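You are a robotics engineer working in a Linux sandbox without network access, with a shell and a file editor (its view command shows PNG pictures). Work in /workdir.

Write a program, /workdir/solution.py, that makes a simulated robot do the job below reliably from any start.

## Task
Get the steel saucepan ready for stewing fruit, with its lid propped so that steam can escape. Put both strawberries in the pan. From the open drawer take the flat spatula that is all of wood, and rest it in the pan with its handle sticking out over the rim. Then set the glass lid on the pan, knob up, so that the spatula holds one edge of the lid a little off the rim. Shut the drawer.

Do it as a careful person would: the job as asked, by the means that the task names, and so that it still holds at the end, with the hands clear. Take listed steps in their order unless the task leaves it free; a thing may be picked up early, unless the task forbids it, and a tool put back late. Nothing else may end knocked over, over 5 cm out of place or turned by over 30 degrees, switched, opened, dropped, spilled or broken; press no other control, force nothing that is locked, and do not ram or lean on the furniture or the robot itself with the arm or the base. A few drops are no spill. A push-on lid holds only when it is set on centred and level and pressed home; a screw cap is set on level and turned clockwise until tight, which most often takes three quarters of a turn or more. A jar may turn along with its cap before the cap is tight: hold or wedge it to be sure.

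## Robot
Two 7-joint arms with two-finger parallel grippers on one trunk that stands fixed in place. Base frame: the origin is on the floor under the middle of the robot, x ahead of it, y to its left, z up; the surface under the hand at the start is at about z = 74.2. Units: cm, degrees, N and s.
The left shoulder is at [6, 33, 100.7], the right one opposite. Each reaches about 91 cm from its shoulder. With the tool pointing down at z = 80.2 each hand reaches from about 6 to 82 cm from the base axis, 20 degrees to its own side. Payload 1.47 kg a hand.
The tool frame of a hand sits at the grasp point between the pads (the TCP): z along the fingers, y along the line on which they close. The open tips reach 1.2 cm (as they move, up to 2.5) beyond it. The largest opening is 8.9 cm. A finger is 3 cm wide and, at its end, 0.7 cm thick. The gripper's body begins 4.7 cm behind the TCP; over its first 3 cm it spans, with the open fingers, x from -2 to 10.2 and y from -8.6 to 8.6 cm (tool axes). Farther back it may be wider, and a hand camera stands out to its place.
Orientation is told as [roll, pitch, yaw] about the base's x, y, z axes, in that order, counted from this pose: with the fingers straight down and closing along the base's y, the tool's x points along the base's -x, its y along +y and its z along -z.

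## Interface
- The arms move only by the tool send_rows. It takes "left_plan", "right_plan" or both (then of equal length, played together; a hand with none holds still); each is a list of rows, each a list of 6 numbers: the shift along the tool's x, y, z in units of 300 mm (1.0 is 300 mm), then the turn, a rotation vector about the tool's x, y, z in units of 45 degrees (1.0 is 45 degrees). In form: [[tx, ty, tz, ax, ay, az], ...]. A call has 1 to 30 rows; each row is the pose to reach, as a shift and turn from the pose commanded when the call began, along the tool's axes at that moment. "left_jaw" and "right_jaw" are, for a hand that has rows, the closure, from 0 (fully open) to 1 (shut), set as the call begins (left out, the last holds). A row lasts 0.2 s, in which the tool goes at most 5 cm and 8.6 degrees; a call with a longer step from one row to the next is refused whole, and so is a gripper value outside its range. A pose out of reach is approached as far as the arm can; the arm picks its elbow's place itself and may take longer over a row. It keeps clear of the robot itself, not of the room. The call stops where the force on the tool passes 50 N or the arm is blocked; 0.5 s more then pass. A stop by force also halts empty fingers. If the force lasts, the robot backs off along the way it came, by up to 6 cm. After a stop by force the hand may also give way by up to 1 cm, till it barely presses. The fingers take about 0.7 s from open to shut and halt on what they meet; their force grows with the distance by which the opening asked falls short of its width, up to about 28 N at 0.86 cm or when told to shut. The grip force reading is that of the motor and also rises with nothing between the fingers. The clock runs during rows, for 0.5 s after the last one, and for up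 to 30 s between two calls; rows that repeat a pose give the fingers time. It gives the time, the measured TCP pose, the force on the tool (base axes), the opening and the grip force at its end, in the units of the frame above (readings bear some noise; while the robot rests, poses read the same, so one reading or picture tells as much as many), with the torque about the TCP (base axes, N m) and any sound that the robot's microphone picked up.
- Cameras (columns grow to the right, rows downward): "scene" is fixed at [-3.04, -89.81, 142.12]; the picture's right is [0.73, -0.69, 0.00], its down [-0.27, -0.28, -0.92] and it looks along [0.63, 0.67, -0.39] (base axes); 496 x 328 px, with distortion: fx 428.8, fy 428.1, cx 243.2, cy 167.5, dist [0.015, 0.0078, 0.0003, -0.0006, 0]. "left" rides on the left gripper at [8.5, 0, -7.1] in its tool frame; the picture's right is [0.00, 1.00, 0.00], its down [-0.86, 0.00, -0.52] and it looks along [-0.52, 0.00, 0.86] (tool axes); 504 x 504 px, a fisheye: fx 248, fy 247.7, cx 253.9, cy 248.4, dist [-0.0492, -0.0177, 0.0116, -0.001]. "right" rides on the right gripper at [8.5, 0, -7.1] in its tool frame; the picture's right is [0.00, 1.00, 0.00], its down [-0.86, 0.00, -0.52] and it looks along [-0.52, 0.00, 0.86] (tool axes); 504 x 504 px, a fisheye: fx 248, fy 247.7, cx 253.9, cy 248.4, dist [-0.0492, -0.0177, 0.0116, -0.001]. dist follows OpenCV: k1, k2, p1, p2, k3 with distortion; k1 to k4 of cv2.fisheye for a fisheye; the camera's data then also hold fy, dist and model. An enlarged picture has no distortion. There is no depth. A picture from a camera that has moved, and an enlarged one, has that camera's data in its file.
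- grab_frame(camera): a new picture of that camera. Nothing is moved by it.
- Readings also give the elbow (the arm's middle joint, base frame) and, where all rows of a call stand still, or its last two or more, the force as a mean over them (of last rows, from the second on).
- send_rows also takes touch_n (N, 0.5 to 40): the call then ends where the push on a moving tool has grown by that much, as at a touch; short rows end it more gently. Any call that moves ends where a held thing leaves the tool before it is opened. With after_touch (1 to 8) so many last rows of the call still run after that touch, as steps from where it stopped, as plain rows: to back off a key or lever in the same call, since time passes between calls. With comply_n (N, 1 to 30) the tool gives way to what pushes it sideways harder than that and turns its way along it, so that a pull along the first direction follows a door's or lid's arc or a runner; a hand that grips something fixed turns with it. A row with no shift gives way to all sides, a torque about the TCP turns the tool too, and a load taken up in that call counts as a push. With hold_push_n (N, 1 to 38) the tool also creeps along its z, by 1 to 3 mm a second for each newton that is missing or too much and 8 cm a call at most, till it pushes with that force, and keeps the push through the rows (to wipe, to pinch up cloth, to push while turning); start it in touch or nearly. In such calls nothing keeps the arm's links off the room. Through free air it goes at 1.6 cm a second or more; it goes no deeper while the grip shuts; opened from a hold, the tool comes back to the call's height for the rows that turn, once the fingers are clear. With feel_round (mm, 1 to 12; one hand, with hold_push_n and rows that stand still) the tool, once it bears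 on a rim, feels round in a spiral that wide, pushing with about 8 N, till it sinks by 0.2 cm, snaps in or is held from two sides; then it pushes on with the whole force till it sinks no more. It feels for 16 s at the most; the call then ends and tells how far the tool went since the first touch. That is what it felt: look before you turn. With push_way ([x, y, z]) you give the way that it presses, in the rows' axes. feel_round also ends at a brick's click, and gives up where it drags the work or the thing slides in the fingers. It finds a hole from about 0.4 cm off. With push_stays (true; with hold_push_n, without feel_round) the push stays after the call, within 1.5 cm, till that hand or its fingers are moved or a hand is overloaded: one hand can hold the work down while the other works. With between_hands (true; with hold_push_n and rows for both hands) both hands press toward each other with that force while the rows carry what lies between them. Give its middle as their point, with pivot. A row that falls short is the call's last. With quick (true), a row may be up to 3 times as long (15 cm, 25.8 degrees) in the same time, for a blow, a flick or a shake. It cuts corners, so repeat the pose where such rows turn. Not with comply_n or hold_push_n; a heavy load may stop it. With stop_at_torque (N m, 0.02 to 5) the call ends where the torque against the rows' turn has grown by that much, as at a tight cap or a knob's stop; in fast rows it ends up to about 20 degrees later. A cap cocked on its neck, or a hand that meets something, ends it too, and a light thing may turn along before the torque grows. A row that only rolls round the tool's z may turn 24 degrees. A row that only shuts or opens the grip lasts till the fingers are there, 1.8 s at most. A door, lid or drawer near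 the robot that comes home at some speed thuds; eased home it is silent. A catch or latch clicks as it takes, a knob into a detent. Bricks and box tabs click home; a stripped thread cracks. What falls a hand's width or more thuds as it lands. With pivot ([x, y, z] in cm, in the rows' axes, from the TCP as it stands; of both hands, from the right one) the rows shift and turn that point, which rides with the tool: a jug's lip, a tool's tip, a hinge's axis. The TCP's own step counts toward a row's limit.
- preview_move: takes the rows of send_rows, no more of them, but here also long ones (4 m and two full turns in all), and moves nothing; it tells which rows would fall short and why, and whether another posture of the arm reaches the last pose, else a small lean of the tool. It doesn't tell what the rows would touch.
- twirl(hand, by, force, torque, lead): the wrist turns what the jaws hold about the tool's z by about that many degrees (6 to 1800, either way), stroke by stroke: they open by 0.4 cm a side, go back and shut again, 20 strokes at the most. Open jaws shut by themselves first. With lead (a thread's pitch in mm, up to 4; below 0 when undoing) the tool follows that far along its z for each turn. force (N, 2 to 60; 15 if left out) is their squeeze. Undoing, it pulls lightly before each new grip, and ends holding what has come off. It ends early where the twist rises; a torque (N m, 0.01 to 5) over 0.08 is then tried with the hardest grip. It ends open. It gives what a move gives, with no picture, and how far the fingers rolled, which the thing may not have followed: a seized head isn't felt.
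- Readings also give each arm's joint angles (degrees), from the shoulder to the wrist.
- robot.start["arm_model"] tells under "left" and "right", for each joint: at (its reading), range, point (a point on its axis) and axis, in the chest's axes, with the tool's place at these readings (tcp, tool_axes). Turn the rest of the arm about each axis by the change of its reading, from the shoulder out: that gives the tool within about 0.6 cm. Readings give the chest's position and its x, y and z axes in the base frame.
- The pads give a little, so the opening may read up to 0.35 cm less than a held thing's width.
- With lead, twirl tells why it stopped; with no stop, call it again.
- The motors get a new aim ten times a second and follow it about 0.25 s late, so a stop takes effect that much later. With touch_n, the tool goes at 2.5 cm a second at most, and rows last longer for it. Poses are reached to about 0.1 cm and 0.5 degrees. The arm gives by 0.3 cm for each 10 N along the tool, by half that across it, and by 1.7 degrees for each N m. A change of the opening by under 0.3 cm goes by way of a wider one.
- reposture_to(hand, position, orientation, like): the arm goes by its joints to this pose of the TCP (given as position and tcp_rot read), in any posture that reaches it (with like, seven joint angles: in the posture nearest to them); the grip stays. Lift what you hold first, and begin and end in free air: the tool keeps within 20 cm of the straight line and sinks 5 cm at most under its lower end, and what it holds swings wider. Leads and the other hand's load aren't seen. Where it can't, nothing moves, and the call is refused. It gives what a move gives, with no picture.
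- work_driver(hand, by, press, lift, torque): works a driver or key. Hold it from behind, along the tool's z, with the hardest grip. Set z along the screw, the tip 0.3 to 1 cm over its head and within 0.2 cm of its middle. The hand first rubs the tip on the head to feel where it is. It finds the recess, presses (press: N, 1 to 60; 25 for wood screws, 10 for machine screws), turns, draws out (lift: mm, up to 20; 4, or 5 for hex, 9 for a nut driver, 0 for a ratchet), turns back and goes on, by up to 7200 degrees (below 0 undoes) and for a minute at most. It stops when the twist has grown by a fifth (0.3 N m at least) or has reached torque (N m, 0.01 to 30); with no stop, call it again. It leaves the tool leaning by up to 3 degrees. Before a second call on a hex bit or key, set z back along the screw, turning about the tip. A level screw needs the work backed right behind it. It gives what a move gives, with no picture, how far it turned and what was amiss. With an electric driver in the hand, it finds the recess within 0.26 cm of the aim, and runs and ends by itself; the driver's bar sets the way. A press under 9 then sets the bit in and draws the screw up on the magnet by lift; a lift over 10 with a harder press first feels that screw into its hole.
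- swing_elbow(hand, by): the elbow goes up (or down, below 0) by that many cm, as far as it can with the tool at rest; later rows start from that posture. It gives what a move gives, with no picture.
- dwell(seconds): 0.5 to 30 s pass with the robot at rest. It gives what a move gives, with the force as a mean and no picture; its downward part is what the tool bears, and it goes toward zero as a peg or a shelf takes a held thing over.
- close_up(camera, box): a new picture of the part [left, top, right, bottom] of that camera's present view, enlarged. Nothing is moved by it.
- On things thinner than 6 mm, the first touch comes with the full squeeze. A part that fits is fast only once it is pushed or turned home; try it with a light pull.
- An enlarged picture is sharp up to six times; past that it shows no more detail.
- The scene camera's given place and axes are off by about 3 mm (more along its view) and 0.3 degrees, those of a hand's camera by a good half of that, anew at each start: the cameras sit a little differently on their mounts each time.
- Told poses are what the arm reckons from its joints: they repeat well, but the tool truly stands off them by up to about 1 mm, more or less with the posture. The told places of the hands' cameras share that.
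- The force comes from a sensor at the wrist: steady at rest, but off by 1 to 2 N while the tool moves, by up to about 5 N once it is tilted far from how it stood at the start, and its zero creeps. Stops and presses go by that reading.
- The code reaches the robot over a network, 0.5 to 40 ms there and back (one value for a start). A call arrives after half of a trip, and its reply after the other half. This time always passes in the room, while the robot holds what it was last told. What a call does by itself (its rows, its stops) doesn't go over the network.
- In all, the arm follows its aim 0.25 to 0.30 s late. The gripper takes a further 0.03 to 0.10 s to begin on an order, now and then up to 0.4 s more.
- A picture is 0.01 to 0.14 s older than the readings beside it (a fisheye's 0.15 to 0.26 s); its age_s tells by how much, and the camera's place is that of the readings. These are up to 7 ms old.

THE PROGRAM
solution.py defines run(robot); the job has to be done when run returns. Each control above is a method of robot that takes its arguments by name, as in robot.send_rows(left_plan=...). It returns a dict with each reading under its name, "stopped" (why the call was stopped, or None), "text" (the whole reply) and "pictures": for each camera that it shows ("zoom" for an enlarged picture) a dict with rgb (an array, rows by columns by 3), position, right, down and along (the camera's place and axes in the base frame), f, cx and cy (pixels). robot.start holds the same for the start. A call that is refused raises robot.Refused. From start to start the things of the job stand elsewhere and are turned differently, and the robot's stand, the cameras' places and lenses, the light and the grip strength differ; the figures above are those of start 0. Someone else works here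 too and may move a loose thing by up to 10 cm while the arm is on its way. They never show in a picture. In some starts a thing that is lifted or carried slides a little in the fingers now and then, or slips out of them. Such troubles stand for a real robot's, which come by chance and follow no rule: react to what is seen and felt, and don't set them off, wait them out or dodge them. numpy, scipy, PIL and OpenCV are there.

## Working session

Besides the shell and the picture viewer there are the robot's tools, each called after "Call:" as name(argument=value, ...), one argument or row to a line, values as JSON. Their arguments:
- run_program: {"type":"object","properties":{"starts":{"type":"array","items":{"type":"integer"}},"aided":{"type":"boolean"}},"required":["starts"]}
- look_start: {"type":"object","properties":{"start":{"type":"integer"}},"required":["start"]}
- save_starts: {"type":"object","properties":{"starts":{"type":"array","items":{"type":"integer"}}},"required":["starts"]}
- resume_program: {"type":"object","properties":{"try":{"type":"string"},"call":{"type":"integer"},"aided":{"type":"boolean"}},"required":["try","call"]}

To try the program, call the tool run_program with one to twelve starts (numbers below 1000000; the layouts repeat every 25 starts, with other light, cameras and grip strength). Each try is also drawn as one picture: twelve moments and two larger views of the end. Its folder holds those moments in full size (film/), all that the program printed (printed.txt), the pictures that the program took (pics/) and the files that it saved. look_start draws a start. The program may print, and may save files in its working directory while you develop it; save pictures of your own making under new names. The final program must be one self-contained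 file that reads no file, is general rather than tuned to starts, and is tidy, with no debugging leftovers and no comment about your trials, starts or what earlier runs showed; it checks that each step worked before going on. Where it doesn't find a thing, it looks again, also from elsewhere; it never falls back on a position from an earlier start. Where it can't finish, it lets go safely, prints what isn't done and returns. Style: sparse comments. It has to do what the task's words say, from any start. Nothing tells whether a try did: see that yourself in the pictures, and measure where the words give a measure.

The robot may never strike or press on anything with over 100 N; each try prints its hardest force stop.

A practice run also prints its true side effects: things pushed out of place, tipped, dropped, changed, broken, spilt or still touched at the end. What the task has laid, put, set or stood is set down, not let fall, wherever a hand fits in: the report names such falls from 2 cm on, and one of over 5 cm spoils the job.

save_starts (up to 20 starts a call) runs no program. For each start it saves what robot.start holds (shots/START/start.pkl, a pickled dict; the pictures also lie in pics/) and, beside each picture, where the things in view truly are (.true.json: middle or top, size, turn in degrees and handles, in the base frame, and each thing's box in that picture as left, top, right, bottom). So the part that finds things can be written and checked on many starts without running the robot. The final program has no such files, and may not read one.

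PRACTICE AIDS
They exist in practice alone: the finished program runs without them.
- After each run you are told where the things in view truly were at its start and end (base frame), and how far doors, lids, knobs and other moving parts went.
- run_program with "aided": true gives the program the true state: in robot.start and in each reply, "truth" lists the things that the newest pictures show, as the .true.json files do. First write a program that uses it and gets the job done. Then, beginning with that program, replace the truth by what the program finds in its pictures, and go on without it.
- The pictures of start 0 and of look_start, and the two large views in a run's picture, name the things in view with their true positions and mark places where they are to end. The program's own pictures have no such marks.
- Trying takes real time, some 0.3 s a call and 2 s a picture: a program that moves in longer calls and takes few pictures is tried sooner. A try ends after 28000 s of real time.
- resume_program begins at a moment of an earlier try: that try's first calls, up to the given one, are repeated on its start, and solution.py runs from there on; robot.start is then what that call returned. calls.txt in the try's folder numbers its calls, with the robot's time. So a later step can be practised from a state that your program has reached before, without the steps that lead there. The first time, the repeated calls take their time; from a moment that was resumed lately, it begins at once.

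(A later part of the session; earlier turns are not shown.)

```bash
cd /workdir; cat src/c_arm.py src/d_plan.py
```

```text
# ---------------------------------------------------------------- arms

class Load:
    """What a hand carries: its points in the tool frame, its width and the way back to where it lay."""

    def __init__(self, points, width, way_back):
        self.points, self.width, self.way_back = points, width, way_back


class Arm:
    def __init__(self, robot, name, room):
        self.robot, self.name, self.room = robot, name, room
        self.side = 1 if name == "left" else -1
        self.shoulder = np.add(robot.start["chest position"], robot.start["arm_model"][name]["point"][0])
        self.partner = self.load = self.load_left_at = None
        self.read(robot.start)
        self.aim = self.pose

    def read(self, reply):
        name = self.name
        roll, pitch, yaw = reply[name + "_tcp_rot"]
        self.pose = shift(reply[name + "_position"]) @ turn(Z, yaw) @ turn(Y, pitch) @ turn(X, roll) @ turn(Y, 180)
        self.width, self.squeeze = reply[name + "_gripper_width"], reply[name + "_grip_force"]
        self.joints = reply[name + "_joint angles"]

    def bearing(self, point):
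        return azimuth_of(point - self.shoulder)

    def posture(self, poses):
        """Wrist, elbow, and the turn of the last joint, with the elbow up."""
        along = poses[..., :3, 2]
        flange = place_of(poses) - HAND_LENGTH * along
        outward = unit((place_of(poses) - self.shoulder) * (1, 1, 0))
        out = unit(outward - dot(outward, along)[..., None] * along)
        wrist = flange - WRIST_OFFSET * out
        span, line = norm(wrist - self.shoulder), unit(wrist - self.shoulder)
        up = unit(Z - line[..., 2:] * line)
        angle = np.arccos(np.clip((FOREARM ** 2 + span ** 2 - UPPER_ARM ** 2) / (2 * FOREARM * span), -1, 1))
        elbow = wrist - FOREARM * (np.cos(angle)[..., None] * line - np.sin(angle)[..., None] * up)
        twist = np.degrees(np.arccos(np.clip(dot(out, poses[..., :3, 0]), -1, 1)))
        return wrist, elbow, twist

    def slack(self, poses):
        """How far within the arm's range the poses are; below zero they are outside it."""
        wrist, _, twist = self.posture(poses)
        stretch = UPPER_ARM + FOREARM - 0.7 - norm(wrist - self.shoulder)
        fold = norm((wrist - self.shoulder) * (1, 1, 0)) - 17 + np.clip(wrist[..., 2] - self.shoulder[2] - 10, 0, 8)
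        return np.minimum(np.minimum(stretch, fold), (135 - twist) / 5)

    def rods(self):
        """Ends and radius of the rods that stand for the hand and the forearm."""
        wrist, elbow, _ = self.posture(self.pose)
        knuckles, flange = apply(self.pose, vec((3, 0), 0, (-5, -HAND_LENGTH)))
        return (knuckles, flange, 8.5), (wrist, elbow, 7.5)

    def clearance(self, poses, points):
        """Least gap of the given tool points and of the arm's links to the room and to the other arm."""
        wrist, elbow, _ = self.posture(poses)
        neck = apply(poses, vec(0, 0, (-19, -HAND_LENGTH)))
        links = np.stack([wrist + part * (elbow - wrist) for part in (0, 0.2, 0.4, 0.6, 0.8)], axis=-2)
        centres = np.concatenate([apply(poses, points), neck, links], axis=-2)
        gaps = np.min([self.room.gap(centres)] + [rod_gap(centres, *rod) for rod in self.partner.rods()], axis=0)
        return (gaps - np.repeat((0, 5.5, 7.5), (len(points), 2, 5))).min(axis=-1)

    def cheapest(self, ways, cost, points, margin):
        """Index of the cheapest of the ways (each a few poses) that is in reach and clear, or None."""
        slack = self.slack(ways).min(axis=1)
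        order = np.argsort(cost + 2 * np.clip(2.5 - slack, 0, None))
        order = order[slack[order] > 0]
        for first in range(0, len(order), 60):
            batch = order[first:first + 60]
            for stage in range(ways.shape[1]):
                if len(batch):
                    batch = batch[self.clearance(ways[batch, stage], points) > margin]
            if len(batch):
                return batch[0]
        return None

    def rows(self, poses):
        steps = (difference(self.aim, pose) for pose in poses)
        return [np.concatenate([move / 30, twist / 45]).tolist() for move, twist in steps]

    def send(self, poses, width=None, **options):
        """Plays up to 30 poses as rows. Gives the reason if the arm stopped on the way."""
        if width is not None:
            options[self.name + "_jaw"] = float(np.clip(1 - width / OPENING, 0, 1))
        reply = self.robot.send_rows(**{self.name + "_plan": self.rows(poses)}, **options)
        self.read(reply)
        astray = "out of reach" in reply["text"] and not self.is_at(poses[-1])
        self.aim = self.pose if reply["stopped"] or astray else poses[-1]
        return reply["stopped"] and reply["text"]

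    def follow(self, way, width=None, **options):
        """True at the end of the way, False if the hand met something before."""
        for _ in range(len(way) // 30 + 4):
            stop = self.send(way[:30], width, **options)
            if self.load and not self.holds_load():
                self.unload()
                raise Trouble(f"the {self.name} hand lost what it held")
            if stop and "left the tool" not in stop:
                return False
            done = 1 + np.argmin(norm(apply(way - self.aim, 20 * np.eye(3))).sum(axis=1)) if stop else 30
            if not self.is_at(way[:done][-1], 1.0, 4.0) and not stop:
                raise Trouble(f"the {self.name} arm did not reach its goal")
            if done >= len(way) and not stop:
                return True
            way = interpolate([self.aim, *way[min(done, len(way) - 1):]], 4.9, 8.4)
        return False

    def is_at(self, pose, distance=0.35, angle=1.5):
        return alike(self.pose, pose, distance, angle)

    def move(self, *poses, speed=20.0, width=None):
        if not self.follow(interpolate([self.aim, *poses], speed / 5, min(8.0, 3 + speed / 4)), width):
            raise Trouble(f"the {self.name} arm was stopped on its way")

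    def feel(self, *poses, force, speed=2.4):
        """Creeps through the poses. True if something was touched."""
        return not self.follow(interpolate([self.aim, *poses], speed / 5, 2.0), touch_n=force)

    def back_off(self, distance, slant):
        self.move(backed_off(self.aim, [distance], slant)[0], speed=8)

    def withdraw(self):
        """Draws the hand back from what it is close to, on the freest way that is within reach."""
        here, distances = shift(place_of(self.aim)), np.array([1.0, 3.0, 6.0])
        across = heading(self.bearing(place_of(self.aim)) - 90)
        ways = np.array([shift(place_of(backed_off(self.aim, distances, slant))) @ turn(across, leaning * distances)
                         @ inverse(here) @ self.aim for leaning in (0, 1.5, 3) for slant in (0, 0.5, 1)])
        merit = np.minimum(self.clearance(ways, self.points()), 2) + 5 * np.minimum(self.slack(ways) - 0.5, 0)
        self.move(ways[np.argmax(merit.sum(axis=1) - 0.05 * np.arange(len(ways))), -1], speed=8)

    def grip(self, width, rows=1):
        self.send([self.aim] * rows, width)

    def mean_squeeze(self):
        readings = [self.squeeze]
        for _ in range(2):
            self.read(self.robot.dwell(seconds=0.5))
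            readings.append(self.squeeze)
        return np.mean(readings)

    def pinch(self, widest, narrowest):
        """Grips soft fruit, which a blow would dent: small steps up to the first touch, then one steady squeeze."""
        asked = widest
        while asked > narrowest:
            self.grip(asked)
            squeeze = self.mean_squeeze() if self.squeeze > 0.15 else 0
            if squeeze > 2.2:
                return True
            asked = min(self.width - (0.34 if squeeze > 0.3 else 0.12), asked - 0.03)
        return False

    def holds_load(self):
        return (self.squeeze > 2 or self.mean_squeeze() > 0.4) and self.width > 0.6 * self.load.width

    def unload(self):
        if self.load:
            self.load_left_at = apply(self.pose, self.load.points).mean(axis=0)
        self.load = None

    def let_go(self, width):
        self.unload()
        self.grip(width, 3)

    def can_follow(self, poses):
        reply = self.robot.preview_move(**{self.name + "_plan": self.rows(poses)})
        return "fall short" not in reply["text"]

    def points(self, width=None):
        hand = hand_points(max(self.width, width or 0))
        return np.vstack([hand, self.load.points]) if self.load else hand

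    def routes(self, goal):
        """Ways to the goal, the most direct first."""
        def over(pose, rise, distance=0.0, swing=180.0):
            height = max(self.aim[2, 3], goal[2, 3]) + rise
            return shift((height - pose[2, 3]) * Z + distance * heading(self.bearing(place_of(pose)) + swing)) @ pose

        yield [goal]
        for rise, first, last in sorted(zip(*grid((0, 3, 6, 10, 15, 22), (0, 5, 12), (0, 5, 12))), key=sum):
            yield [over(self.aim, rise, first), over(goal, rise, last), goal]
        for distance, swing, rise in zip(*grid((4, 8, 12), (180, 135, -135, 90, -90), (0, 4))):
            high = over(self.aim, rise, distance, swing)
            yield [shift((self.aim[2, 3] - high[2, 3]) * Z) @ high, high, over(goal, rise), goal]

    def travel(self, goal, width=None):
        """Goes to the goal round whatever stands in the way."""
        if width is None and self.is_at(goal, 0.25):
            return
        points = self.points(width)
        ends = np.array([self.aim, goal])
        end_gaps, end_slack = self.clearance(ends, points), min(0, self.slack(ends).min())
        for margin in (2.5, 1.2):
            for route in self.routes(goal):
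                way = interpolate([self.aim, *route], 1.5, 5.0)
                if self.slack(way).min() < end_slack - 0.3:
                    continue
                from_ends = norm(place_of(way)[:, None] - place_of(ends))
                least = np.minimum(margin, (end_gaps - 0.4 + 0.15 * from_ends).min(axis=1))
                if (self.clearance(way, points) > least).all() and self.can_follow(route):
                    self.move(*route, speed=14.0 if self.load else 22.0, width=width)
                    return
        raise Trouble(f"no free way for the {self.name} arm")

    def face_forward(self):
        """Rolls the wrist to the middle of its range, which brings the camera to the far side."""
        axis = self.robot.start["arm_model"][self.name]["axis"][6]
        angle = -self.joints[6] * np.sign(axis[2])
        here = shift(place_of(self.aim))
        steps = [here @ turn(Z, part * angle) @ inverse(here) @ self.aim for part in (0, 0.5, 1)]
        self.move(*steps[1:], width=0.5)

    def parking_pose(self):
        return tool_pose(vec(40, 46 * self.side, COUNTER_TOP + 27), 20 * self.side, 10)

    def park(self):
        if not self.is_at(self.parking_pose(), 2.0, 5.0):
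            self.travel(self.parking_pose())

    def look(self):
        picture = self.robot.grab_frame(camera=self.name)["pictures"][self.name]
        return View(picture, [apply(self.pose, part) for part in hand_parts(self.width)[:7]])

    def aim_camera(self, point, azimuth, distance, height):
        """Aims it at the point from about that far toward the azimuth and that much higher."""
        turned, farther, swing, lean, roll = grid((0, -15, 15), (0, 4, 8, -4, 14, -10, 22), np.arange(-60, 61, 15),
                                                  np.arange(0, 61, 7.5), (0, -15, 15, -30, 30))
        camera = point + (distance + farther)[:, None] * heading(azimuth + turned) + height * Z
        poses = tool_pose(camera, self.bearing(camera) + swing, lean, roll) @ shift(-CAMERA_PLACE)
        aside = norm(poses[:, :3, :3] @ CLEAREST_SIGHT - unit(point - camera))
        cost = 12 * aside + abs(turned) / 10 + abs(farther) / 3 + (swing / 45) ** 2 + (roll / 25) ** 2
        self.travel(poses[needed(self.cheapest(poses[:, None], cost, self.points(), 3), "no place to look from")])

    def look_down_on(self, point, swing=0.0):
        self.aim_camera(vec(point[0], point[1], COUNTER_TOP + 4), self.bearing(point) + 180 + swing, 9, 29)
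        return self.look()


# ---------------------------------------------------------------- plans

def backed_off(poses, distances, slant=0.5):
    """The poses drawn back by each distance, between straight up (slant 0) and along the tool (1)."""
    way = unit((1 - slant) * Z - slant * poses[..., :3, 2])
    return np.stack([shift(distance * way) @ poses for distance in distances], axis=-3)


def lowest_tip(poses, width):
    corners = vec(*grid((-1.5, 1.5), (-width / 2 - 0.7, width / 2 + 0.7), [fingertip_reach(width)]))
    return apply(poses, corners)[..., 2].min(axis=-1)


def plan_berry_grasp(arm, berry, axis):
    """Grasp pose and opening, across the berry's long axis as far as reach and neighbours allow."""
    swing, lean = grid(np.arange(-90, 91, 7.5), np.arange(0, 56, 5))
    azimuth = arm.bearing(berry) + swing
    poses = tool_pose(berry, azimuth, lean) @ shift(vec(lean / 70, 0, 0))
    too_deep = berry[2] - BERRY_RADIUS + 0.3 - lowest_tip(poses, 3.2)
    poses = poses @ shift(vec(0, 0, -too_deep / cos(lean)))
    outline = vec(*grid((-3, 0, 3), (-7.5, -3.5, 3.5, 7.5), [-3]))
    crowding = np.clip(1.5 - arm.room.room_at(apply(poses, outline)), 0, 4).sum(axis=1)
    cost = 14 * sin(azimuth - axis) ** 2 + abs(lean - 10) / 8 + abs(swing) * (1 + lean / 15) / 45 + crowding
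    for width, margin in ((5.6, 0.8), (4.8, 0.4), (4.2, 0.0)):
        best = arm.cheapest(backed_off(poses, (0, 2, 4.5, 8), 0.8), cost, hand_points(width), margin)
        if best is not None:
            return poses[best], width
    return None


def blade_overlap(offset, azimuth):
    """How far a berry, at this offset from the pan's middle, is in the way of a spatula's blade."""
    beyond = -dot(offset, heading(azimuth))
    beside = abs(dot(offset, heading(azimuth + 90)))
    return np.clip(np.minimum(beyond - 0.6, 4.7 - beside), 0, None)


def plan_berry_release(arm, held, width, handle_azimuth):
    """Poses from the release of a berry, as low in the pan as the hand gets, back out of the pan."""
    pan = arm.room.pan
    swing, lean, ahead, beside, fall = grid(np.arange(-90, 91, 15), np.arange(0, 51, 5), np.arange(-6, 5.1, 1),
                                            (-0.7, 0, 0.7), (0, 0.5, 1, 1.4, 1.8, 2.2, 2.6, 3, 3.5, 4.1))
    azimuth = arm.bearing(pan) + swing
    offset = ahead[:, None] * heading(azimuth) + beside[:, None] * heading(azimuth + 90)
    spot = pan * (1, 1, 0) + offset + vec(0, 0, PAN_FLOOR + BERRY_RADIUS + fall)
    cost = (5 * fall + 12 * np.clip(fall - 1.2, 0, None) + 2.5 * blade_overlap(offset, handle_azimuth)
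            - 0.4 * dot(offset, heading(handle_azimuth)) + abs(swing) * (1 + lean / 15) / 60 + abs(lean - 12) / 20)
    for other in arm.room.berries:
        cost += 12 * np.clip(3.7 - norm((spot - other)[:, :2]), 0, None)
    ways = backed_off(tool_pose(spot, azimuth, lean) @ shift(-held), (0, 1.5, 3, 5, 7.5, 11), 0.3)
    ways[:, -1] = shift(-fall[:, None] * Z) @ ways[:, -1]
    points = np.vstack([hand_points(width), held + 1.5 * np.array([X, -X, Z, unit(Z - X)])])
    best = arm.cheapest(ways, cost, points, 0.45)
    return None if best is None else (ways[best], fall[best])


def plan_berry_relay(giver, taker, held, width):
    """Poses from setting a berry on bare counter, within the other arm's reach, back to above it."""
    room = giver.room
    depth, y, lean = grid(np.arange(5, 24, 2), np.arange(-30, 31, 2), np.arange(0, 56, 5))
    spot = vec(room.edge + depth, y, COUNTER_TOP + BERRY_RADIUS)
    free = np.min([room.room_at(spot), room.level_gap(spot)] + [norm(spot - other) - 2 for other in room.berries], 0)
    cost = (np.clip(11 - free, 0, None) ** 2 / 4 + np.clip(norm(spot - taker.shoulder) - 60, 0, None) / 3
            + np.clip(9 - depth, 0, None) + abs(lean - np.degrees(np.arccos(-giver.aim[2, 2]))) / 15)
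    ways = backed_off(tool_pose(spot, giver.bearing(spot), lean) @ shift(-held), (0, 1.2, 4, 7), 0.7)
    for _ in range(12):
        best = giver.cheapest(ways, cost, hand_points(width), 0.65)
        if best is None or plan_berry_grasp(taker, spot[best], taker.bearing(spot[best])):
            return None if best is None else ways[best]
        cost += 50 * (norm(spot - spot[best]) < 3)
    return None


def spatula_grips():
    """Tool poses in the spatula's frame, and how much each is to be avoided."""
    along, facing, lean = grid((9, 11, 13, 15, 17, 19, 21, 22.5, 24, 25.5, 27, 28), (180, 0), np.arange(0, 51, 5))
    grips = tool_pose(vec(along, 0, 0), facing, lean) @ shift(vec(np.minimum(lean / 15, 1.1), 0, 0))
    too_deep = 0.05 - SHAFT_RADIUS - lowest_tip(grips, 1.2)
    cost = lean / 12 + np.clip(along - 24, 0, None) / 3 + abs(along - 13) / 15
    return grips @ shift(vec(0, 0, -too_deep / cos(lean))), cost


def plan_spatula_rest(arm, grip):
    """Tool poses from the spatula's rest in the pan back to above it, and their cost."""
    room = arm.room
    azimuth = np.arange(0, 360, 10.0)
    rest = resting_spatula(room.pan, azimuth)
    on_rim = shift(17.5 * X)
    stages = [shift(rise * Z + out * heading(azimuth)) @ rest @ on_rim @ turn(Y, level) @ inverse(on_rim) @ grip
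              for rise, out, level in ((0, 0, 0), (1.5, 0.3, 0), (3, 2, 10), (4.5, 3.5, 24))]
    ways = np.stack(stages, axis=1)
    cost = (arm.posture(ways[:, 0])[2] / 50) ** 2 + np.clip(30 - abs(wrap(azimuth - room.pan_handle)), 0, None) / 10
    for berry in room.berries:
        cost += 6 * blade_overlap(berry - room.pan, azimuth)
    if room.lid is not None:
        cost += np.clip(LID_RADIUS + 3 - norm(place_of(rest @ shift(SPATULA_LENGTH * X) - room.lid)[:, :2]), 0, 3) / 2
    best = arm.cheapest(ways, cost, hand_points(3.0), 0.7)
    if best is None:
        return None, np.inf
    return ways[best], cost[best] + 2 * max(0, 2.5 - arm.slack(ways[best]).min())


def plan_drawer_exit(arm, start, grip):
    """Way on which the held spatula leaves the drawer: lift, draw back, raise the near end, slip out."""
    room = arm.room
    ends = ends_of(start @ inverse(grip))
    near, far = ends[np.argsort(ends[:, 0])]
    hinge = unit(np.cross(Z, far - near))
    points = np.vstack([hand_points(1.2)[::2], apply(inverse(grip), spatula_points())])
    beside = np.clip(room.end + 13 - start[1, 3], 0, 3) * Y
    best, best_score = None, 0
    for back, lift, pitch in zip(*grid((-1.5, 0, 2, 4, 7, 10), (6, 7.5), (0, 14, 20, 28))):
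        lifted = shift(2.5 * Z) @ start
        drawn = shift(3.5 * Z - back * X + beside) @ start
        raised = shift(far + lift * Z - back * X + beside) @ turn(hinge, pitch) @ shift(-far) @ start
        excess = max(0, apply(raised, points)[:, 0].max() - room.edge + 2.5)
        freed = shift(-excess * X + Z) @ raised
        out = shift((COUNTER_TOP + 3.5 - apply(freed, points)[:, 2].min()) * Z) @ freed
        route = [lifted, drawn, raised, freed, out]
        way = interpolate(route, 1.5, 4.0)
        if arm.slack(way).min() > 0:
            gaps = np.minimum(arm.clearance(way, points), 2.5)
            score = gaps.min() + 0.5 * gaps.mean() - pitch / 200
            if gaps.min() > 0.7 and score > best_score:
                best, best_score = route, score
    return best


def plan_spatula_grasp(arm, spatula):
    """A grip that can be taken where the spatula lies; if possible, one that also serves for resting it."""
    in_drawer = spatula[2, 3] < DRAWER_WALL_TOP
    grips, cost = spatula_grips()
    ways = backed_off(spatula @ grips, (0.3, 2, 4, 7, 10), 0.6)
    usable = (arm.slack(ways) > 0).all(axis=1)
    usable[usable] = usable.any() and (arm.clearance(ways[usable], hand_points(2.6)) > 0.7).all(axis=1)
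    grips, cost = grips[usable], cost[usable]
    cost += [min(plan_spatula_rest(arm, grip)[1], 9 if in_drawer else 90) for grip in grips]
    if in_drawer:
        cost += 30 * np.clip(abs(grips[:, 0, 2]) - 0.3, 0, None)
        cost += np.clip(apply(spatula @ grips, hand_points(1.2))[..., 0].max(axis=1) - arm.room.edge + 4, 0, None) / 2
    for grip in grips[np.argsort(cost)[:8]]:
        if not in_drawer or plan_drawer_exit(arm, spatula @ grip, grip):
            return grip
    return None


def plan_spatula_slide(arm, spatula):
    """Pose with the shut fingertips on the shaft, and the shift that makes room round it for a grip."""
    room = arm.room
    along, azimuth = grid(np.arange(9, 28.6, 0.5), (90, 75, 60, 45))
    spot = apply(spatula, vec(along, 0, SHAFT_RADIUS))
    poses = tool_pose(spot + fingertip_reach(0) * Z, azimuth)
    cost = abs(spot[:, 0] - room.edge + 12) + (90 - azimuth) / 10
    best = arm.cheapest(backed_off(poses, (0, 4, 8, 12)), cost, hand_points(0.5), 0.7)
    if best is None:
        return None
    outward = np.clip(ends_of(spatula)[:, 0].min() - room.front - 7, 0, 7)
    return poses[best], vec(-outward, np.clip(room.end + 13.2 - spot[best, 1], 0, 6), 0)


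def plan_spatula_regrip(arm, grip):
    """Tool pose that lays the spatula on bare counter where it can be taken with a better grip."""
    room = arm.room
    grips, cost = spatula_grips()
    cost += [plan_spatula_rest(arm, better)[1] for better in grips]
    depth, y, swing = grid(np.arange(5, 26, 2), np.arange(-70, 71, 2), np.arange(-60, 61, 10))
    middle = vec(room.edge + depth, y, COUNTER_TOP + SHAFT_RADIUS)
    spots = shift(middle) @ turn(Z, arm.bearing(middle) + 180 + swing) @ shift(-13 * X)
    outline = apply(spots, spatula_points()[::2])
    free = np.minimum(room.room_at(outline), room.level_gap(outline)).min(axis=1)
    spots, spot_cost = spots[free > 2], (abs(swing) / 10 + np.clip(6 - free, 0, None) + abs(depth - 12) / 8)[free > 2]
    for index in np.argsort(cost)[:40]:
        if np.isfinite(cost[index]) and len(spots):
            ways = np.concatenate([backed_off(spots @ g, (0.6, 7), 0.5) for g in (grip, grips[index])], axis=1)
            best = arm.cheapest(ways, spot_cost, hand_points(4.0), 0.7)
            if best is not None:
                return spots[best] @ grip
    return None


def lid_grip(azimuth, lean):
    """Tool pose on the knob, in the lid's frame."""
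    grip = tool_pose(KNOB_HEIGHT * Z, azimuth, lean)
    too_deep = 3.3 - lowest_tip(grip, 2 * KNOB_RADIUS)
    return grip @ shift(vec(0, 0, -np.minimum(too_deep / cos(lean), 1.15)))


def propped_lid(pan, azimuth):
    """Pose of the lid on the rim and on a spatula whose handle leaves the pan at the azimuth."""
    return (shift(vec(pan[0], pan[1], RIM_TOP + 0.2) + 0.25 * heading(azimuth))
            @ turn(heading(azimuth - 90), 7.0))


def plan_lid_rest(arm, grip, target):
    """Tool poses from the lid's rest at the target back to above it."""
    swing = np.arange(-60, 61, 10.0)
    spin = arm.bearing(place_of(target)) + swing - azimuth_of(grip[:3, 0])
    ways = backed_off(target @ turn(Z, spin) @ grip, (0, 2, 5), 0)
    best = arm.cheapest(ways, abs(swing) / 20, hand_points(6.0), 1.0)
    return None if best is None else ways[best]


def plan_lid_grasp(arm, lid, target):
    """The most upright grip on the knob with which the lid can be both taken and set at the target."""
    swing = np.arange(-60, 61, 10.0)
    azimuth = arm.bearing(place_of(lid)) + swing - azimuth_of(lid[:3, 0])
    for spare in (1.5, 0.3):
        for lean in np.arange(10, 66, 5.0):
            rest = plan_lid_rest(arm, lid_grip(0, lean), target)
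            grips = lid_grip(azimuth, lean)
            ways = np.concatenate([backed_off(lid @ grips, (0, 7), 0.7), backed_off(lid @ grips, [4], 0)], axis=1)
            best = arm.cheapest(ways, abs(swing) / 20, hand_points(6.5), 1.0)
            if rest is not None and best is not None and arm.slack(np.vstack([rest, ways[best]])).min() > spare:
                return grips[best]
    return None
```

```bash
cd /workdir; cat src/e_job.py
```

```text
# ---------------------------------------------------------------- the job

class Job:
    """Each step looks at how things stand, makes one attempt, and raises Trouble unless it sees that it is done."""

    def __init__(self, robot):
        self.robot, self.room = robot, Room()
        self.arms = self.left, self.right = Arm(robot, "left", self.room), Arm(robot, "right", self.room)
        self.left.partner, self.right.partner = self.right, self.left
        self.sweeps = 0
        self.spatula_lifted = False

    def complete(self, step):
        for _ in range(ATTEMPTS):
            try:
                step()
                return True
            except (Trouble, self.robot.Refused) as trouble:
                print(f"{step.__name__}: {trouble}")
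                self.recover()
        return False

    def recover(self):
        """Puts back what the hands hold and lifts them clear."""
        for arm in self.arms:
            with suppress(Trouble, self.robot.Refused):
                self.lift_clear(arm)
                if arm.load:
                    first, *rest = arm.load.way_back
                    arm.travel(first)
                    arm.feel(*rest, shift(-0.3 * Z) @ rest[-1], force=2)
                    arm.let_go(arm.width + 1.3)
                    self.lift_clear(arm)

    def lift_clear(self, arm):
        if arm.squeeze > 1 and not arm.load:
            arm.let_go(arm.width + 1.0)
        if self.room.front is not None and arm.clearance(arm.aim[None], arm.points())[0] < 3:
            arm.withdraw()

    # ------------------------------------------------------------ looking round

    def sweep(self):
        """Views of the whole counter and drawer from high above them, each time from other places."""
        ahead, aside = ((0, 0), (6, -7), (-5, 7))[self.sweeps % 3]
        self.sweeps += 1
        views = []
        if self.room.front is not None:
            for arm in self.arms:
                arm.park()
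        for arm in self.arms:
            for x, y, lean in ((43, 14, 32), (56, 42, 30)):
                arm.move(tool_pose(vec(x + ahead, (y + aside) * arm.side, COUNTER_TOP + 30), 0, lean), width=0.5)
                views.append(arm.look())
            arm.move(arm.parking_pose())
        return views

    def survey(self):
        room = self.room
        first_views = []
        if self.sweeps == 0:
            first_views = [arm.look() for arm in self.arms]
            for arm in sorted(self.arms, key=lambda arm: -arm.side * arm.aim[1, 3]):
                arm.move(shift(vec(40, 36 * arm.side, COUNTER_TOP + 31) - place_of(arm.aim)) @ arm.aim)
            for arm in self.arms:
                arm.face_forward()
        views = self.sweep()
        room.edge = needed(find_counter_edge(first_views + views), "the counter is not in sight")
        room.front, room.end = needed(find_drawer(first_views + views, room.edge), "the drawer is not in sight")
        room.clutter = Clutter(views, room)
        room.lid = needed(find_flat_lid(views, counter_grid(room, 0.7)), "the lid is not in sight")
        pan = needed(find_pan(views, counter_grid(room, 0.7)), "the pan is not in sight")
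        room.pan, room.pan_handle = pan, needed(find_pan_handle(views, pan), "the pan's handle is not in sight")
        room.berries = find_all_berries(views, room)

    def pan_stays(self, arm, view):
        """Finds the pan anew, if need be from elsewhere. False if it is not where it was thought to be."""
        room, views = self.room, []
        pan = find_pan([view], level_grid(room.pan, 1.4, 0.7))
        for swing in (40, -40, 0):
            if pan is None or len(views) < 2 and norm(pan - room.pan) > 1.3:
                views.append(arm.look_down_on(room.pan, swing))
                pan = find_pan(views, level_grid(room.pan, 14, 0.7))
        moved = needed(pan, "the pan is not in sight") - room.pan
        if norm(moved) > 1.3:
            room.pan_handle = needed(find_pan_handle(views, pan), "the pan's handle is not in sight")
            room.berries = [berry + moved * room.in_pan(berry) for berry in room.berries]
        room.pan = pan
        return norm(moved) < 0.3

    # ------------------------------------------------------------ strawberries

    def put_berries_in(self):
        room = self.room
        for _ in range(3 * BERRY_COUNT):
            if len(room.berries) < BERRY_COUNT:
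                arm = min(self.arms, key=lambda arm: norm(room.pan - arm.shoulder))
                views = self.sweep() + [arm.look_down_on(room.pan)]
                self.pan_stays(arm, views[-1])
                room.berries = find_all_berries(views, room)
                if len(room.berries) < BERRY_COUNT:
                    raise Trouble("a strawberry is not in sight")
            loose = [berry for berry in room.berries if not room.in_pan(berry)]
            if not loose:
                return
            self.move_berry(min(loose, key=lambda berry: norm(berry - self.left.shoulder)))
        raise Trouble("the strawberries do not stay in the pan")

    def move_berry(self, berry):
        """Puts it in the pan, or within reach of the other arm if that one gets deeper into the pan."""
        room = self.room
        others = [other for other in room.berries if other is not berry]
        spatula_side = self.right.bearing(room.pan) + 180
        with room.assuming(berries=others):
            takers = [arm for arm in self.arms if plan_berry_grasp(arm, berry, arm.bearing(berry))]
            releases = {arm: plan_berry_release(arm, 1.3 * Z, 3.9, spatula_side) for arm in self.arms}
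        falls = {arm: max(release[1], 1.5) + 0.45 * (arm not in takers) + norm(berry - arm.shoulder) / 1000
                 for arm, release in releases.items() if release}
        if not takers or not falls:
            room.berries = []
            raise Trouble("a strawberry or the pan is out of reach")
        putter = min(falls, key=falls.get)
        arm = putter if putter in takers else putter.partner
        arm.partner.park()
        held = self.take_berry(arm, berry, others)
        width = arm.width + 0.8
        if arm is putter:
            for _ in range(4):
                way, _ = needed(plan_berry_release(arm, held, width, spatula_side), "the pan is out of reach")
                arm.travel(way[-1])
                if self.pan_stays(arm, arm.look()):
                    break
            else:
                raise Trouble("the pan's place is not certain")
        else:
            way = needed(plan_berry_relay(arm, putter, held, width), "no place to hand the strawberry over")
            arm.travel(way[-1])
        if arm.feel(way[1], force=3) and not arm.is_at(way[1], 1.0):
            raise Trouble("something is in the strawberry's way")
        arm.feel(way[0], force=1.5, speed=1.2)
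        arm.let_go(width)
        arm.move(way[-1], speed=8)
        view = arm.look_down_on(room.pan if arm is putter else place_of(way[0]))
        if arm is putter:
            self.pan_stays(arm, view)
        seen = [middle for middle, _ in find_berries(view, room)]
        room.berries = ([middle for middle in seen if norm((middle - place_of(way[0]))[:2]) < 14]
                        + [other for other in others if norm((other - place_of(way[0]))[:2]) > 14])
        if len(room.berries) != BERRY_COUNT:
            room.berries = []

    def take_berry(self, arm, berry, others):
        """Gives the berry's place in the tool frame."""
        room = self.room
        room.berries = others

        def sighting(view):
            loose = [(middle, axis) for middle, axis in find_berries(view, room) if norm(middle - berry) < 13
                     and not room.in_pan(middle) and all(norm(middle - other) > 1.5 for other in others)]
            return min(loose, key=lambda found: norm(found[0] - berry), default=None)

        found = None
        for _ in range(6):
            with room.assuming(berries=others + [berry]):
                berry, axis = found or needed(sighting(arm.look_down_on(berry)), "the strawberry is gone")
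            pose, width = needed(plan_berry_grasp(arm, berry, axis), "no grip on the strawberry")
            with room.assuming(berries=others + [berry]):
                arm.travel(backed_off(pose, [7], 0.8)[0], width)
            found = sighting(arm.look())
            if found is None or norm(found[0] - berry) > 1.0:
                continue
            berry, pose = found[0], shift(found[0] - berry) @ pose
            arm.feel(*backed_off(pose, (5, 0), 0.8), force=2.5)
            found = sighting(arm.look())
            if found and norm(found[0] - berry) < 0.8 and arm.is_at(pose, 0.5) and arm.pinch(4.3, 2.2):
                held = apply(inverse(arm.aim), berry[None])[0]
                arm.load = Load(held + 1.7 * np.array([X, -X, Z]), arm.width, backed_off(arm.aim, (4, 0), 0.8))
                arm.back_off(4, 0.8)
                return held
            arm.grip(width)
            arm.move(backed_off(pose, [7], 0.8)[0], speed=8)
            found = None
        raise Trouble("the strawberry could not be gripped")

    # ------------------------------------------------------------ spatula

    def watch_pan(self):
        """The left hand's view of the pan, from the side of the right hand's work."""
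        pan = self.room.pan
        self.left.aim_camera(pan + 9 * Z, self.right.bearing(pan) + 90, 33, 25)
        return self.left.look()

    def check_load(self, outline, points, grip, pan_view):
        """Looks at the right hand's load over the pan. Gives the grip as it is now."""
        arm = self.right
        views = without_bright_colours([arm.look(), self.left.look()])
        if not pan_looks_the_same(pan_view, views[1], self.room.pan):
            raise Trouble("the pan has been moved")
        grip = find_grip(views, outline, arm.pose, grip)
        arm.load.points = apply(inverse(grip), points)
        return grip

    def look_for_spatula(self, spot, fallen):
        """One view serves while it lies flat; after a fall it takes three."""
        room, arm = self.room, self.right
        height = COUNTER_TOP if spot[0] > room.edge and spot[2] > COUNTER_UNDERSIDE else DRAWER_FLOOR
        views = []
        for side in (0, 1, -1) if fallen else (0,):
            if height == COUNTER_TOP:
                views.append(arm.look_down_on(spot, 90 * side))
            else:
                place = vec(room.edge - 17 + 5 * abs(side), spot[1] + 8 * side, COUNTER_TOP + 10 + 4 * fallen)
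                arm.travel(tool_pose(place, 0, 12 - 12 * abs(side)), 2.6)
                views.append(arm.look())
        flat = find_flat_spatula(views, room, spot, height)
        stray = find_stray_spatula(views, spot, height) if fallen else None
        return flat if stray is None or flat is not None and alike(flat, stray, 1.2, 3) else stray

    def locate_spatula(self, near, fallen):
        """Looks where it was last, then along the drawer and along the counter."""
        room = self.room
        spots = [vec(room.edge + depth, room.end + beside, COUNTER_TOP)
                 for depth, beside in ((-9, 13), (-9, 33), (-9, 53), (12, 13), (12, -12), (12, 38))]
        if near is not None:
            spots = [near] + sorted(spots, key=lambda spot: norm((spot - near)[:2]))
        for spot in spots:
            with suppress(Trouble):
                return needed(self.look_for_spatula(spot, fallen), "not there")
        raise Trouble("the spatula is not in sight")

    def spatula_rests(self):
        room, arm = self.room, self.right
        views = [arm.look_down_on(room.pan, 40), self.watch_pan()]
        self.pan_stays(arm, views[0])
        room.spatula = find_resting_spatula(views, room.pan)
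        return room.spatula is not None

    def rest_spatula(self):
        room, arm = self.room, self.right
        fallen = self.spatula_lifted
        if fallen and self.spatula_rests():
            return
        pan_view = self.watch_pan()
        spatula = self.locate_spatula(arm.load_left_at if fallen else None, fallen)
        for _ in range(3):
            grip = self.take_spatula(spatula, fallen)
            way, cost = plan_spatula_rest(arm, grip)
            if cost < 10 or way is not None and surface_under(spatula) == COUNTER_TOP:
                break
            self.lay_spatula_down(grip)
            spatula, fallen = self.locate_spatula(arm.load_left_at, False), False
        else:
            raise Trouble("no grip on the spatula reaches the pan")
        for _ in range(4):
            arm.travel(way[-1])
            before, grip = grip, self.check_load(spatula_outline(0.45), spatula_points(), grip, pan_view)
            if alike(before, grip, 0.7, 2):
                break
            way = needed(plan_spatula_rest(arm, grip)[0], "the spatula no longer reaches the pan")
        arm.travel(way[-1])
        arm.move(way[2], speed=7)
        arm.feel(way[1], shift(-1.5 * Z) @ way[0], force=1.5, speed=1.5)
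        if not arm.is_at(way[0], 3.0, 10):
            raise Trouble("something is in the spatula's way")
        arm.let_go(3.0)
        room.spatula = arm.aim @ inverse(grip)
        arm.withdraw()
        if not self.spatula_rests():
            raise Trouble("the spatula does not rest in the pan")

    def take_spatula(self, spatula, fallen):
        """Gives the tool's pose in the spatula's frame."""
        for _ in range(6):
            grip = plan_spatula_grasp(self.right, spatula)
            if grip is None:
                self.slide_spatula(spatula)
            elif (gripped := self.close_on_spatula(spatula, grip)) is not None:
                return self.lift_spatula(gripped)
            spatula = self.locate_spatula(place_of(spatula @ shift(SPATULA_LENGTH / 2 * X)), fallen)
        raise Trouble("the spatula could not be gripped")

    def close_on_spatula(self, spatula, grip):
        """Gives the pose in which it is gripped, or None if it is not where it was seen."""
        room, arm = self.room, self.right

        def sighting():
            now = find_spatula_again(arm.look(), room, spatula)
            return now if now is not None and alike(now @ grip, spatula @ grip, 1.2, 4) else None

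        with room.assuming(spatula=spatula):
            arm.travel(backed_off(spatula @ grip, [7], 0.6)[0], 2.6)
        spatula = sighting()
        if spatula is None:
            return None
        deepest, near, high, hover = backed_off(spatula @ grip, (-0.6, 1.2, 5, 7), 0.6)
        if not arm.feel(high, near, force=2.5) and arm.feel(deepest, force=2.5, speed=1.2):
            arm.move(shift(0.08 * Z) @ arm.aim)
        if arm.is_at(spatula @ grip, 0.75) and sighting() is not None:
            arm.grip(0, 2)
            if 0.8 < arm.width < 2.2:
                return spatula
            arm.grip(2.6)
        arm.move(hover, speed=8)
        return None

    def lift_spatula(self, spatula):
        arm = self.right
        grip = inverse(spatula) @ arm.aim
        if surface_under(spatula) == DRAWER_FLOOR:
            way = needed(plan_drawer_exit(arm, arm.aim, grip), "no way out of the drawer")
        else:
            way = list(backed_off(arm.aim, [4], 0.3))
        arm.load = Load(apply(inverse(grip), spatula_points()), arm.width, way[::-1] + [arm.aim])
        self.spatula_lifted = True
        arm.move(*way, speed=9)
        return grip

    def slide_spatula(self, spatula):
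        """Draws it, under the shut fingertips, away from the drawer's wall and out from under the counter."""
        arm = self.right
        if surface_under(spatula) != DRAWER_FLOOR or not lies_flat(spatula):
            raise Trouble("no grip on the spatula")
        pose, by = needed(plan_spatula_slide(arm, spatula), "the spatula is out of reach")
        above = shift(12 * Z) @ pose
        arm.travel(above, 0.5)
        arm.feel(shift(1.2 * Z) @ pose, force=2.5)
        if arm.feel(shift(-0.7 * Z) @ pose, force=2.5, speed=1.5) and arm.is_at(pose, 0.5):
            arm.send([arm.aim] * 4 + list(interpolate([arm.aim, shift(by) @ arm.aim], 0.4, 2)), hold_push_n=5)
            arm.aim = arm.pose
        arm.move(shift((above[2, 3] - arm.aim[2, 3]) * Z) @ arm.aim, speed=10)

    def lay_spatula_down(self, grip):
        arm = self.right
        pose = needed(plan_spatula_regrip(arm, grip), "no room to change the grip on the spatula")
        arm.travel(shift(4 * Z) @ pose)
        arm.feel(shift(-0.6 * Z) @ pose, force=2, speed=1.8)
        arm.let_go(2.8)
        arm.back_off(6, 0.5)

    # ------------------------------------------------------------ lid

    def lid_target(self):
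        room = self.room
        shaft = apply(room.spatula, vec(np.arange(10, SPATULA_LENGTH, 0.2), 0, 0)) - room.pan
        return propped_lid(room.pan, azimuth_of(shaft[abs(norm(shaft[:, :2]) - PAN_INNER).argmin()]))

    def lid_is_propped(self):
        room, target = self.room, self.lid_target()
        with room.assuming(lid=target):
            views = [self.right.look_down_on(room.pan, 40), self.watch_pan()]
        room.lid, spatula = find_raised_lid(views, target), find_resting_spatula(views, room.pan)
        if room.lid is None or spatula is None:
            return False
        room.spatula = spatula
        return alike(room.lid, self.lid_target(), 1.3, 7)

    def locate_lid(self, near):
        room, arm = self.room, self.right
        for spot in (near, room.pan, near - 20 * Y):
            views = [arm.look_down_on(spot, swing) for swing in (0, 90, -90)]
            lid = find_flat_lid(views, level_grid(spot, 32, 0.7))
            if lid is not None or (lid := find_stray_lid(views, spot)) is not None:
                return lid
        return needed(find_flat_lid(self.sweep(), counter_grid(room, 0.7)), "the lid is not in sight")

    def prop_lid(self):
        room, arm = self.room, self.right
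        if room.lid is None:
            if self.lid_is_propped():
                return
            room.lid = self.locate_lid(arm.load_left_at)
            if not room.in_pan(place_of(room.lid)):
                room.spatula = None
        if room.spatula is None:
            self.rest_spatula()
        pan_view = self.watch_pan()
        grip = self.take_lid()
        for _ in range(4):
            way = needed(plan_lid_rest(arm, grip, self.lid_target()), "the lid does not reach the pan")
            arm.travel(way[-1])
            before, grip = grip, self.check_load(lid_outline(0.25, 60), lid_points(), grip, pan_view)
            if alike(before, grip, 0.3, 2):
                break
        arm.feel(way[1], shift(-1.5 * Z) @ way[0], force=2.5, speed=1.5)
        if not arm.is_at(way[0], 2.0):
            raise Trouble("something is in the lid's way")
        arm.let_go(6.0)
        room.lid = arm.aim @ inverse(grip)
        arm.withdraw()
        if not self.lid_is_propped():
            raise Trouble("the lid does not lie as it should")

    def take_lid(self):
        """Gives the tool's pose in the lid's frame."""
        room, arm = self.room, self.right

        def lid_stays(tolerance):
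            if room.lid[2, 3] == COUNTER_TOP:
                seen = find_flat_lid([arm.look()], level_grid(place_of(room.lid), 1.4, 0.7))
            else:
                seen = find_raised_lid([arm.look(), self.left.look()], room.lid)
            if seen is None or not alike(seen @ grip, room.lid @ grip, tolerance, 8):
                return False
            room.lid = seen
            return True

        for _ in range(4):
            lid = room.lid
            with room.assuming(lid=None):
                grip = needed(plan_lid_grasp(arm, lid, self.lid_target()), "no grip on the lid")
            arm.travel(backed_off(room.lid @ grip, [7], 0.7)[0], 6.5)
            if lid_stays(1.2):
                high, pose, hover = backed_off(room.lid @ grip, (5, 0, 7), 0.7)
                arm.feel(high, pose, force=3)
                if arm.is_at(pose, 0.5) and lid_stays(0.7):
                    arm.grip(0, 2)
                    if abs(arm.width - 2 * KNOB_RADIUS) < 0.5:
                        grip, room.lid = inverse(room.lid) @ pose, None
                        arm.load = Load(apply(inverse(grip), lid_points()), arm.width, backed_off(pose, (3, 0), 0))
                        arm.back_off(3, 0)
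                        return grip
                    arm.grip(6.5)
                arm.move(hover, speed=8)
            room.lid = self.locate_lid(place_of(room.lid))
        raise Trouble("the lid could not be gripped")

    # ------------------------------------------------------------ drawer

    def shut_drawer(self):
        room, arm = self.room, self.right
        y = np.clip(arm.shoulder[1] + 30, room.end + 10, room.end + DRAWER_WIDTH - 10)
        shut = room.edge + FRONT_SETBACK

        def fingertips_at(x):
            tips = vec(x, y, DRAWER_FRONT_TOP - 3.5)
            nearness = np.interp(x, (shut - 32, shut - 10), (0, 1))
            return tool_pose(tips, 0.5 * (1 - nearness) * arm.bearing(tips), 12 + 43 * nearness) @ shift(-2.5 * Z)

        self.left.park()
        start = fingertips_at(room.front - 4.5)
        arm.travel(backed_off(start, [7], 0.3)[0], 0.5)
        if arm.feel(start, force=5):
            raise Trouble("the hand met something in front of the drawer")
        if not arm.feel(*map(fingertips_at, np.linspace(room.front - 4, shut - 3, 8)), force=15):
            arm.feel(fingertips_at(shut + 1), force=5, speed=1.2)
        room.front = apply(arm.pose, hand_parts(0.5)[0])[:, 0].max()
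        arm.back_off(8, 1)
        if room.front < shut - 1.0:
            raise Trouble("the drawer stopped short")


def run(robot):
    job = Job(robot)
    steps = [(job.survey, "finding the things"), (job.put_berries_in, "both strawberries in the pan"),
             (job.rest_spatula, "spatula resting in the pan"), (job.prop_lid, "lid propped on the spatula"),
             (job.shut_drawer, "drawer shut")]
    while steps and job.complete(steps[0][0]):
        steps.pop(0)
    if job.room.front is not None:
        for arm in job.arms:
            with suppress(Trouble, robot.Refused):
                arm.park()
    print("Not done: " + "; ".join(name for _, name in steps) if steps else "Done.")
```

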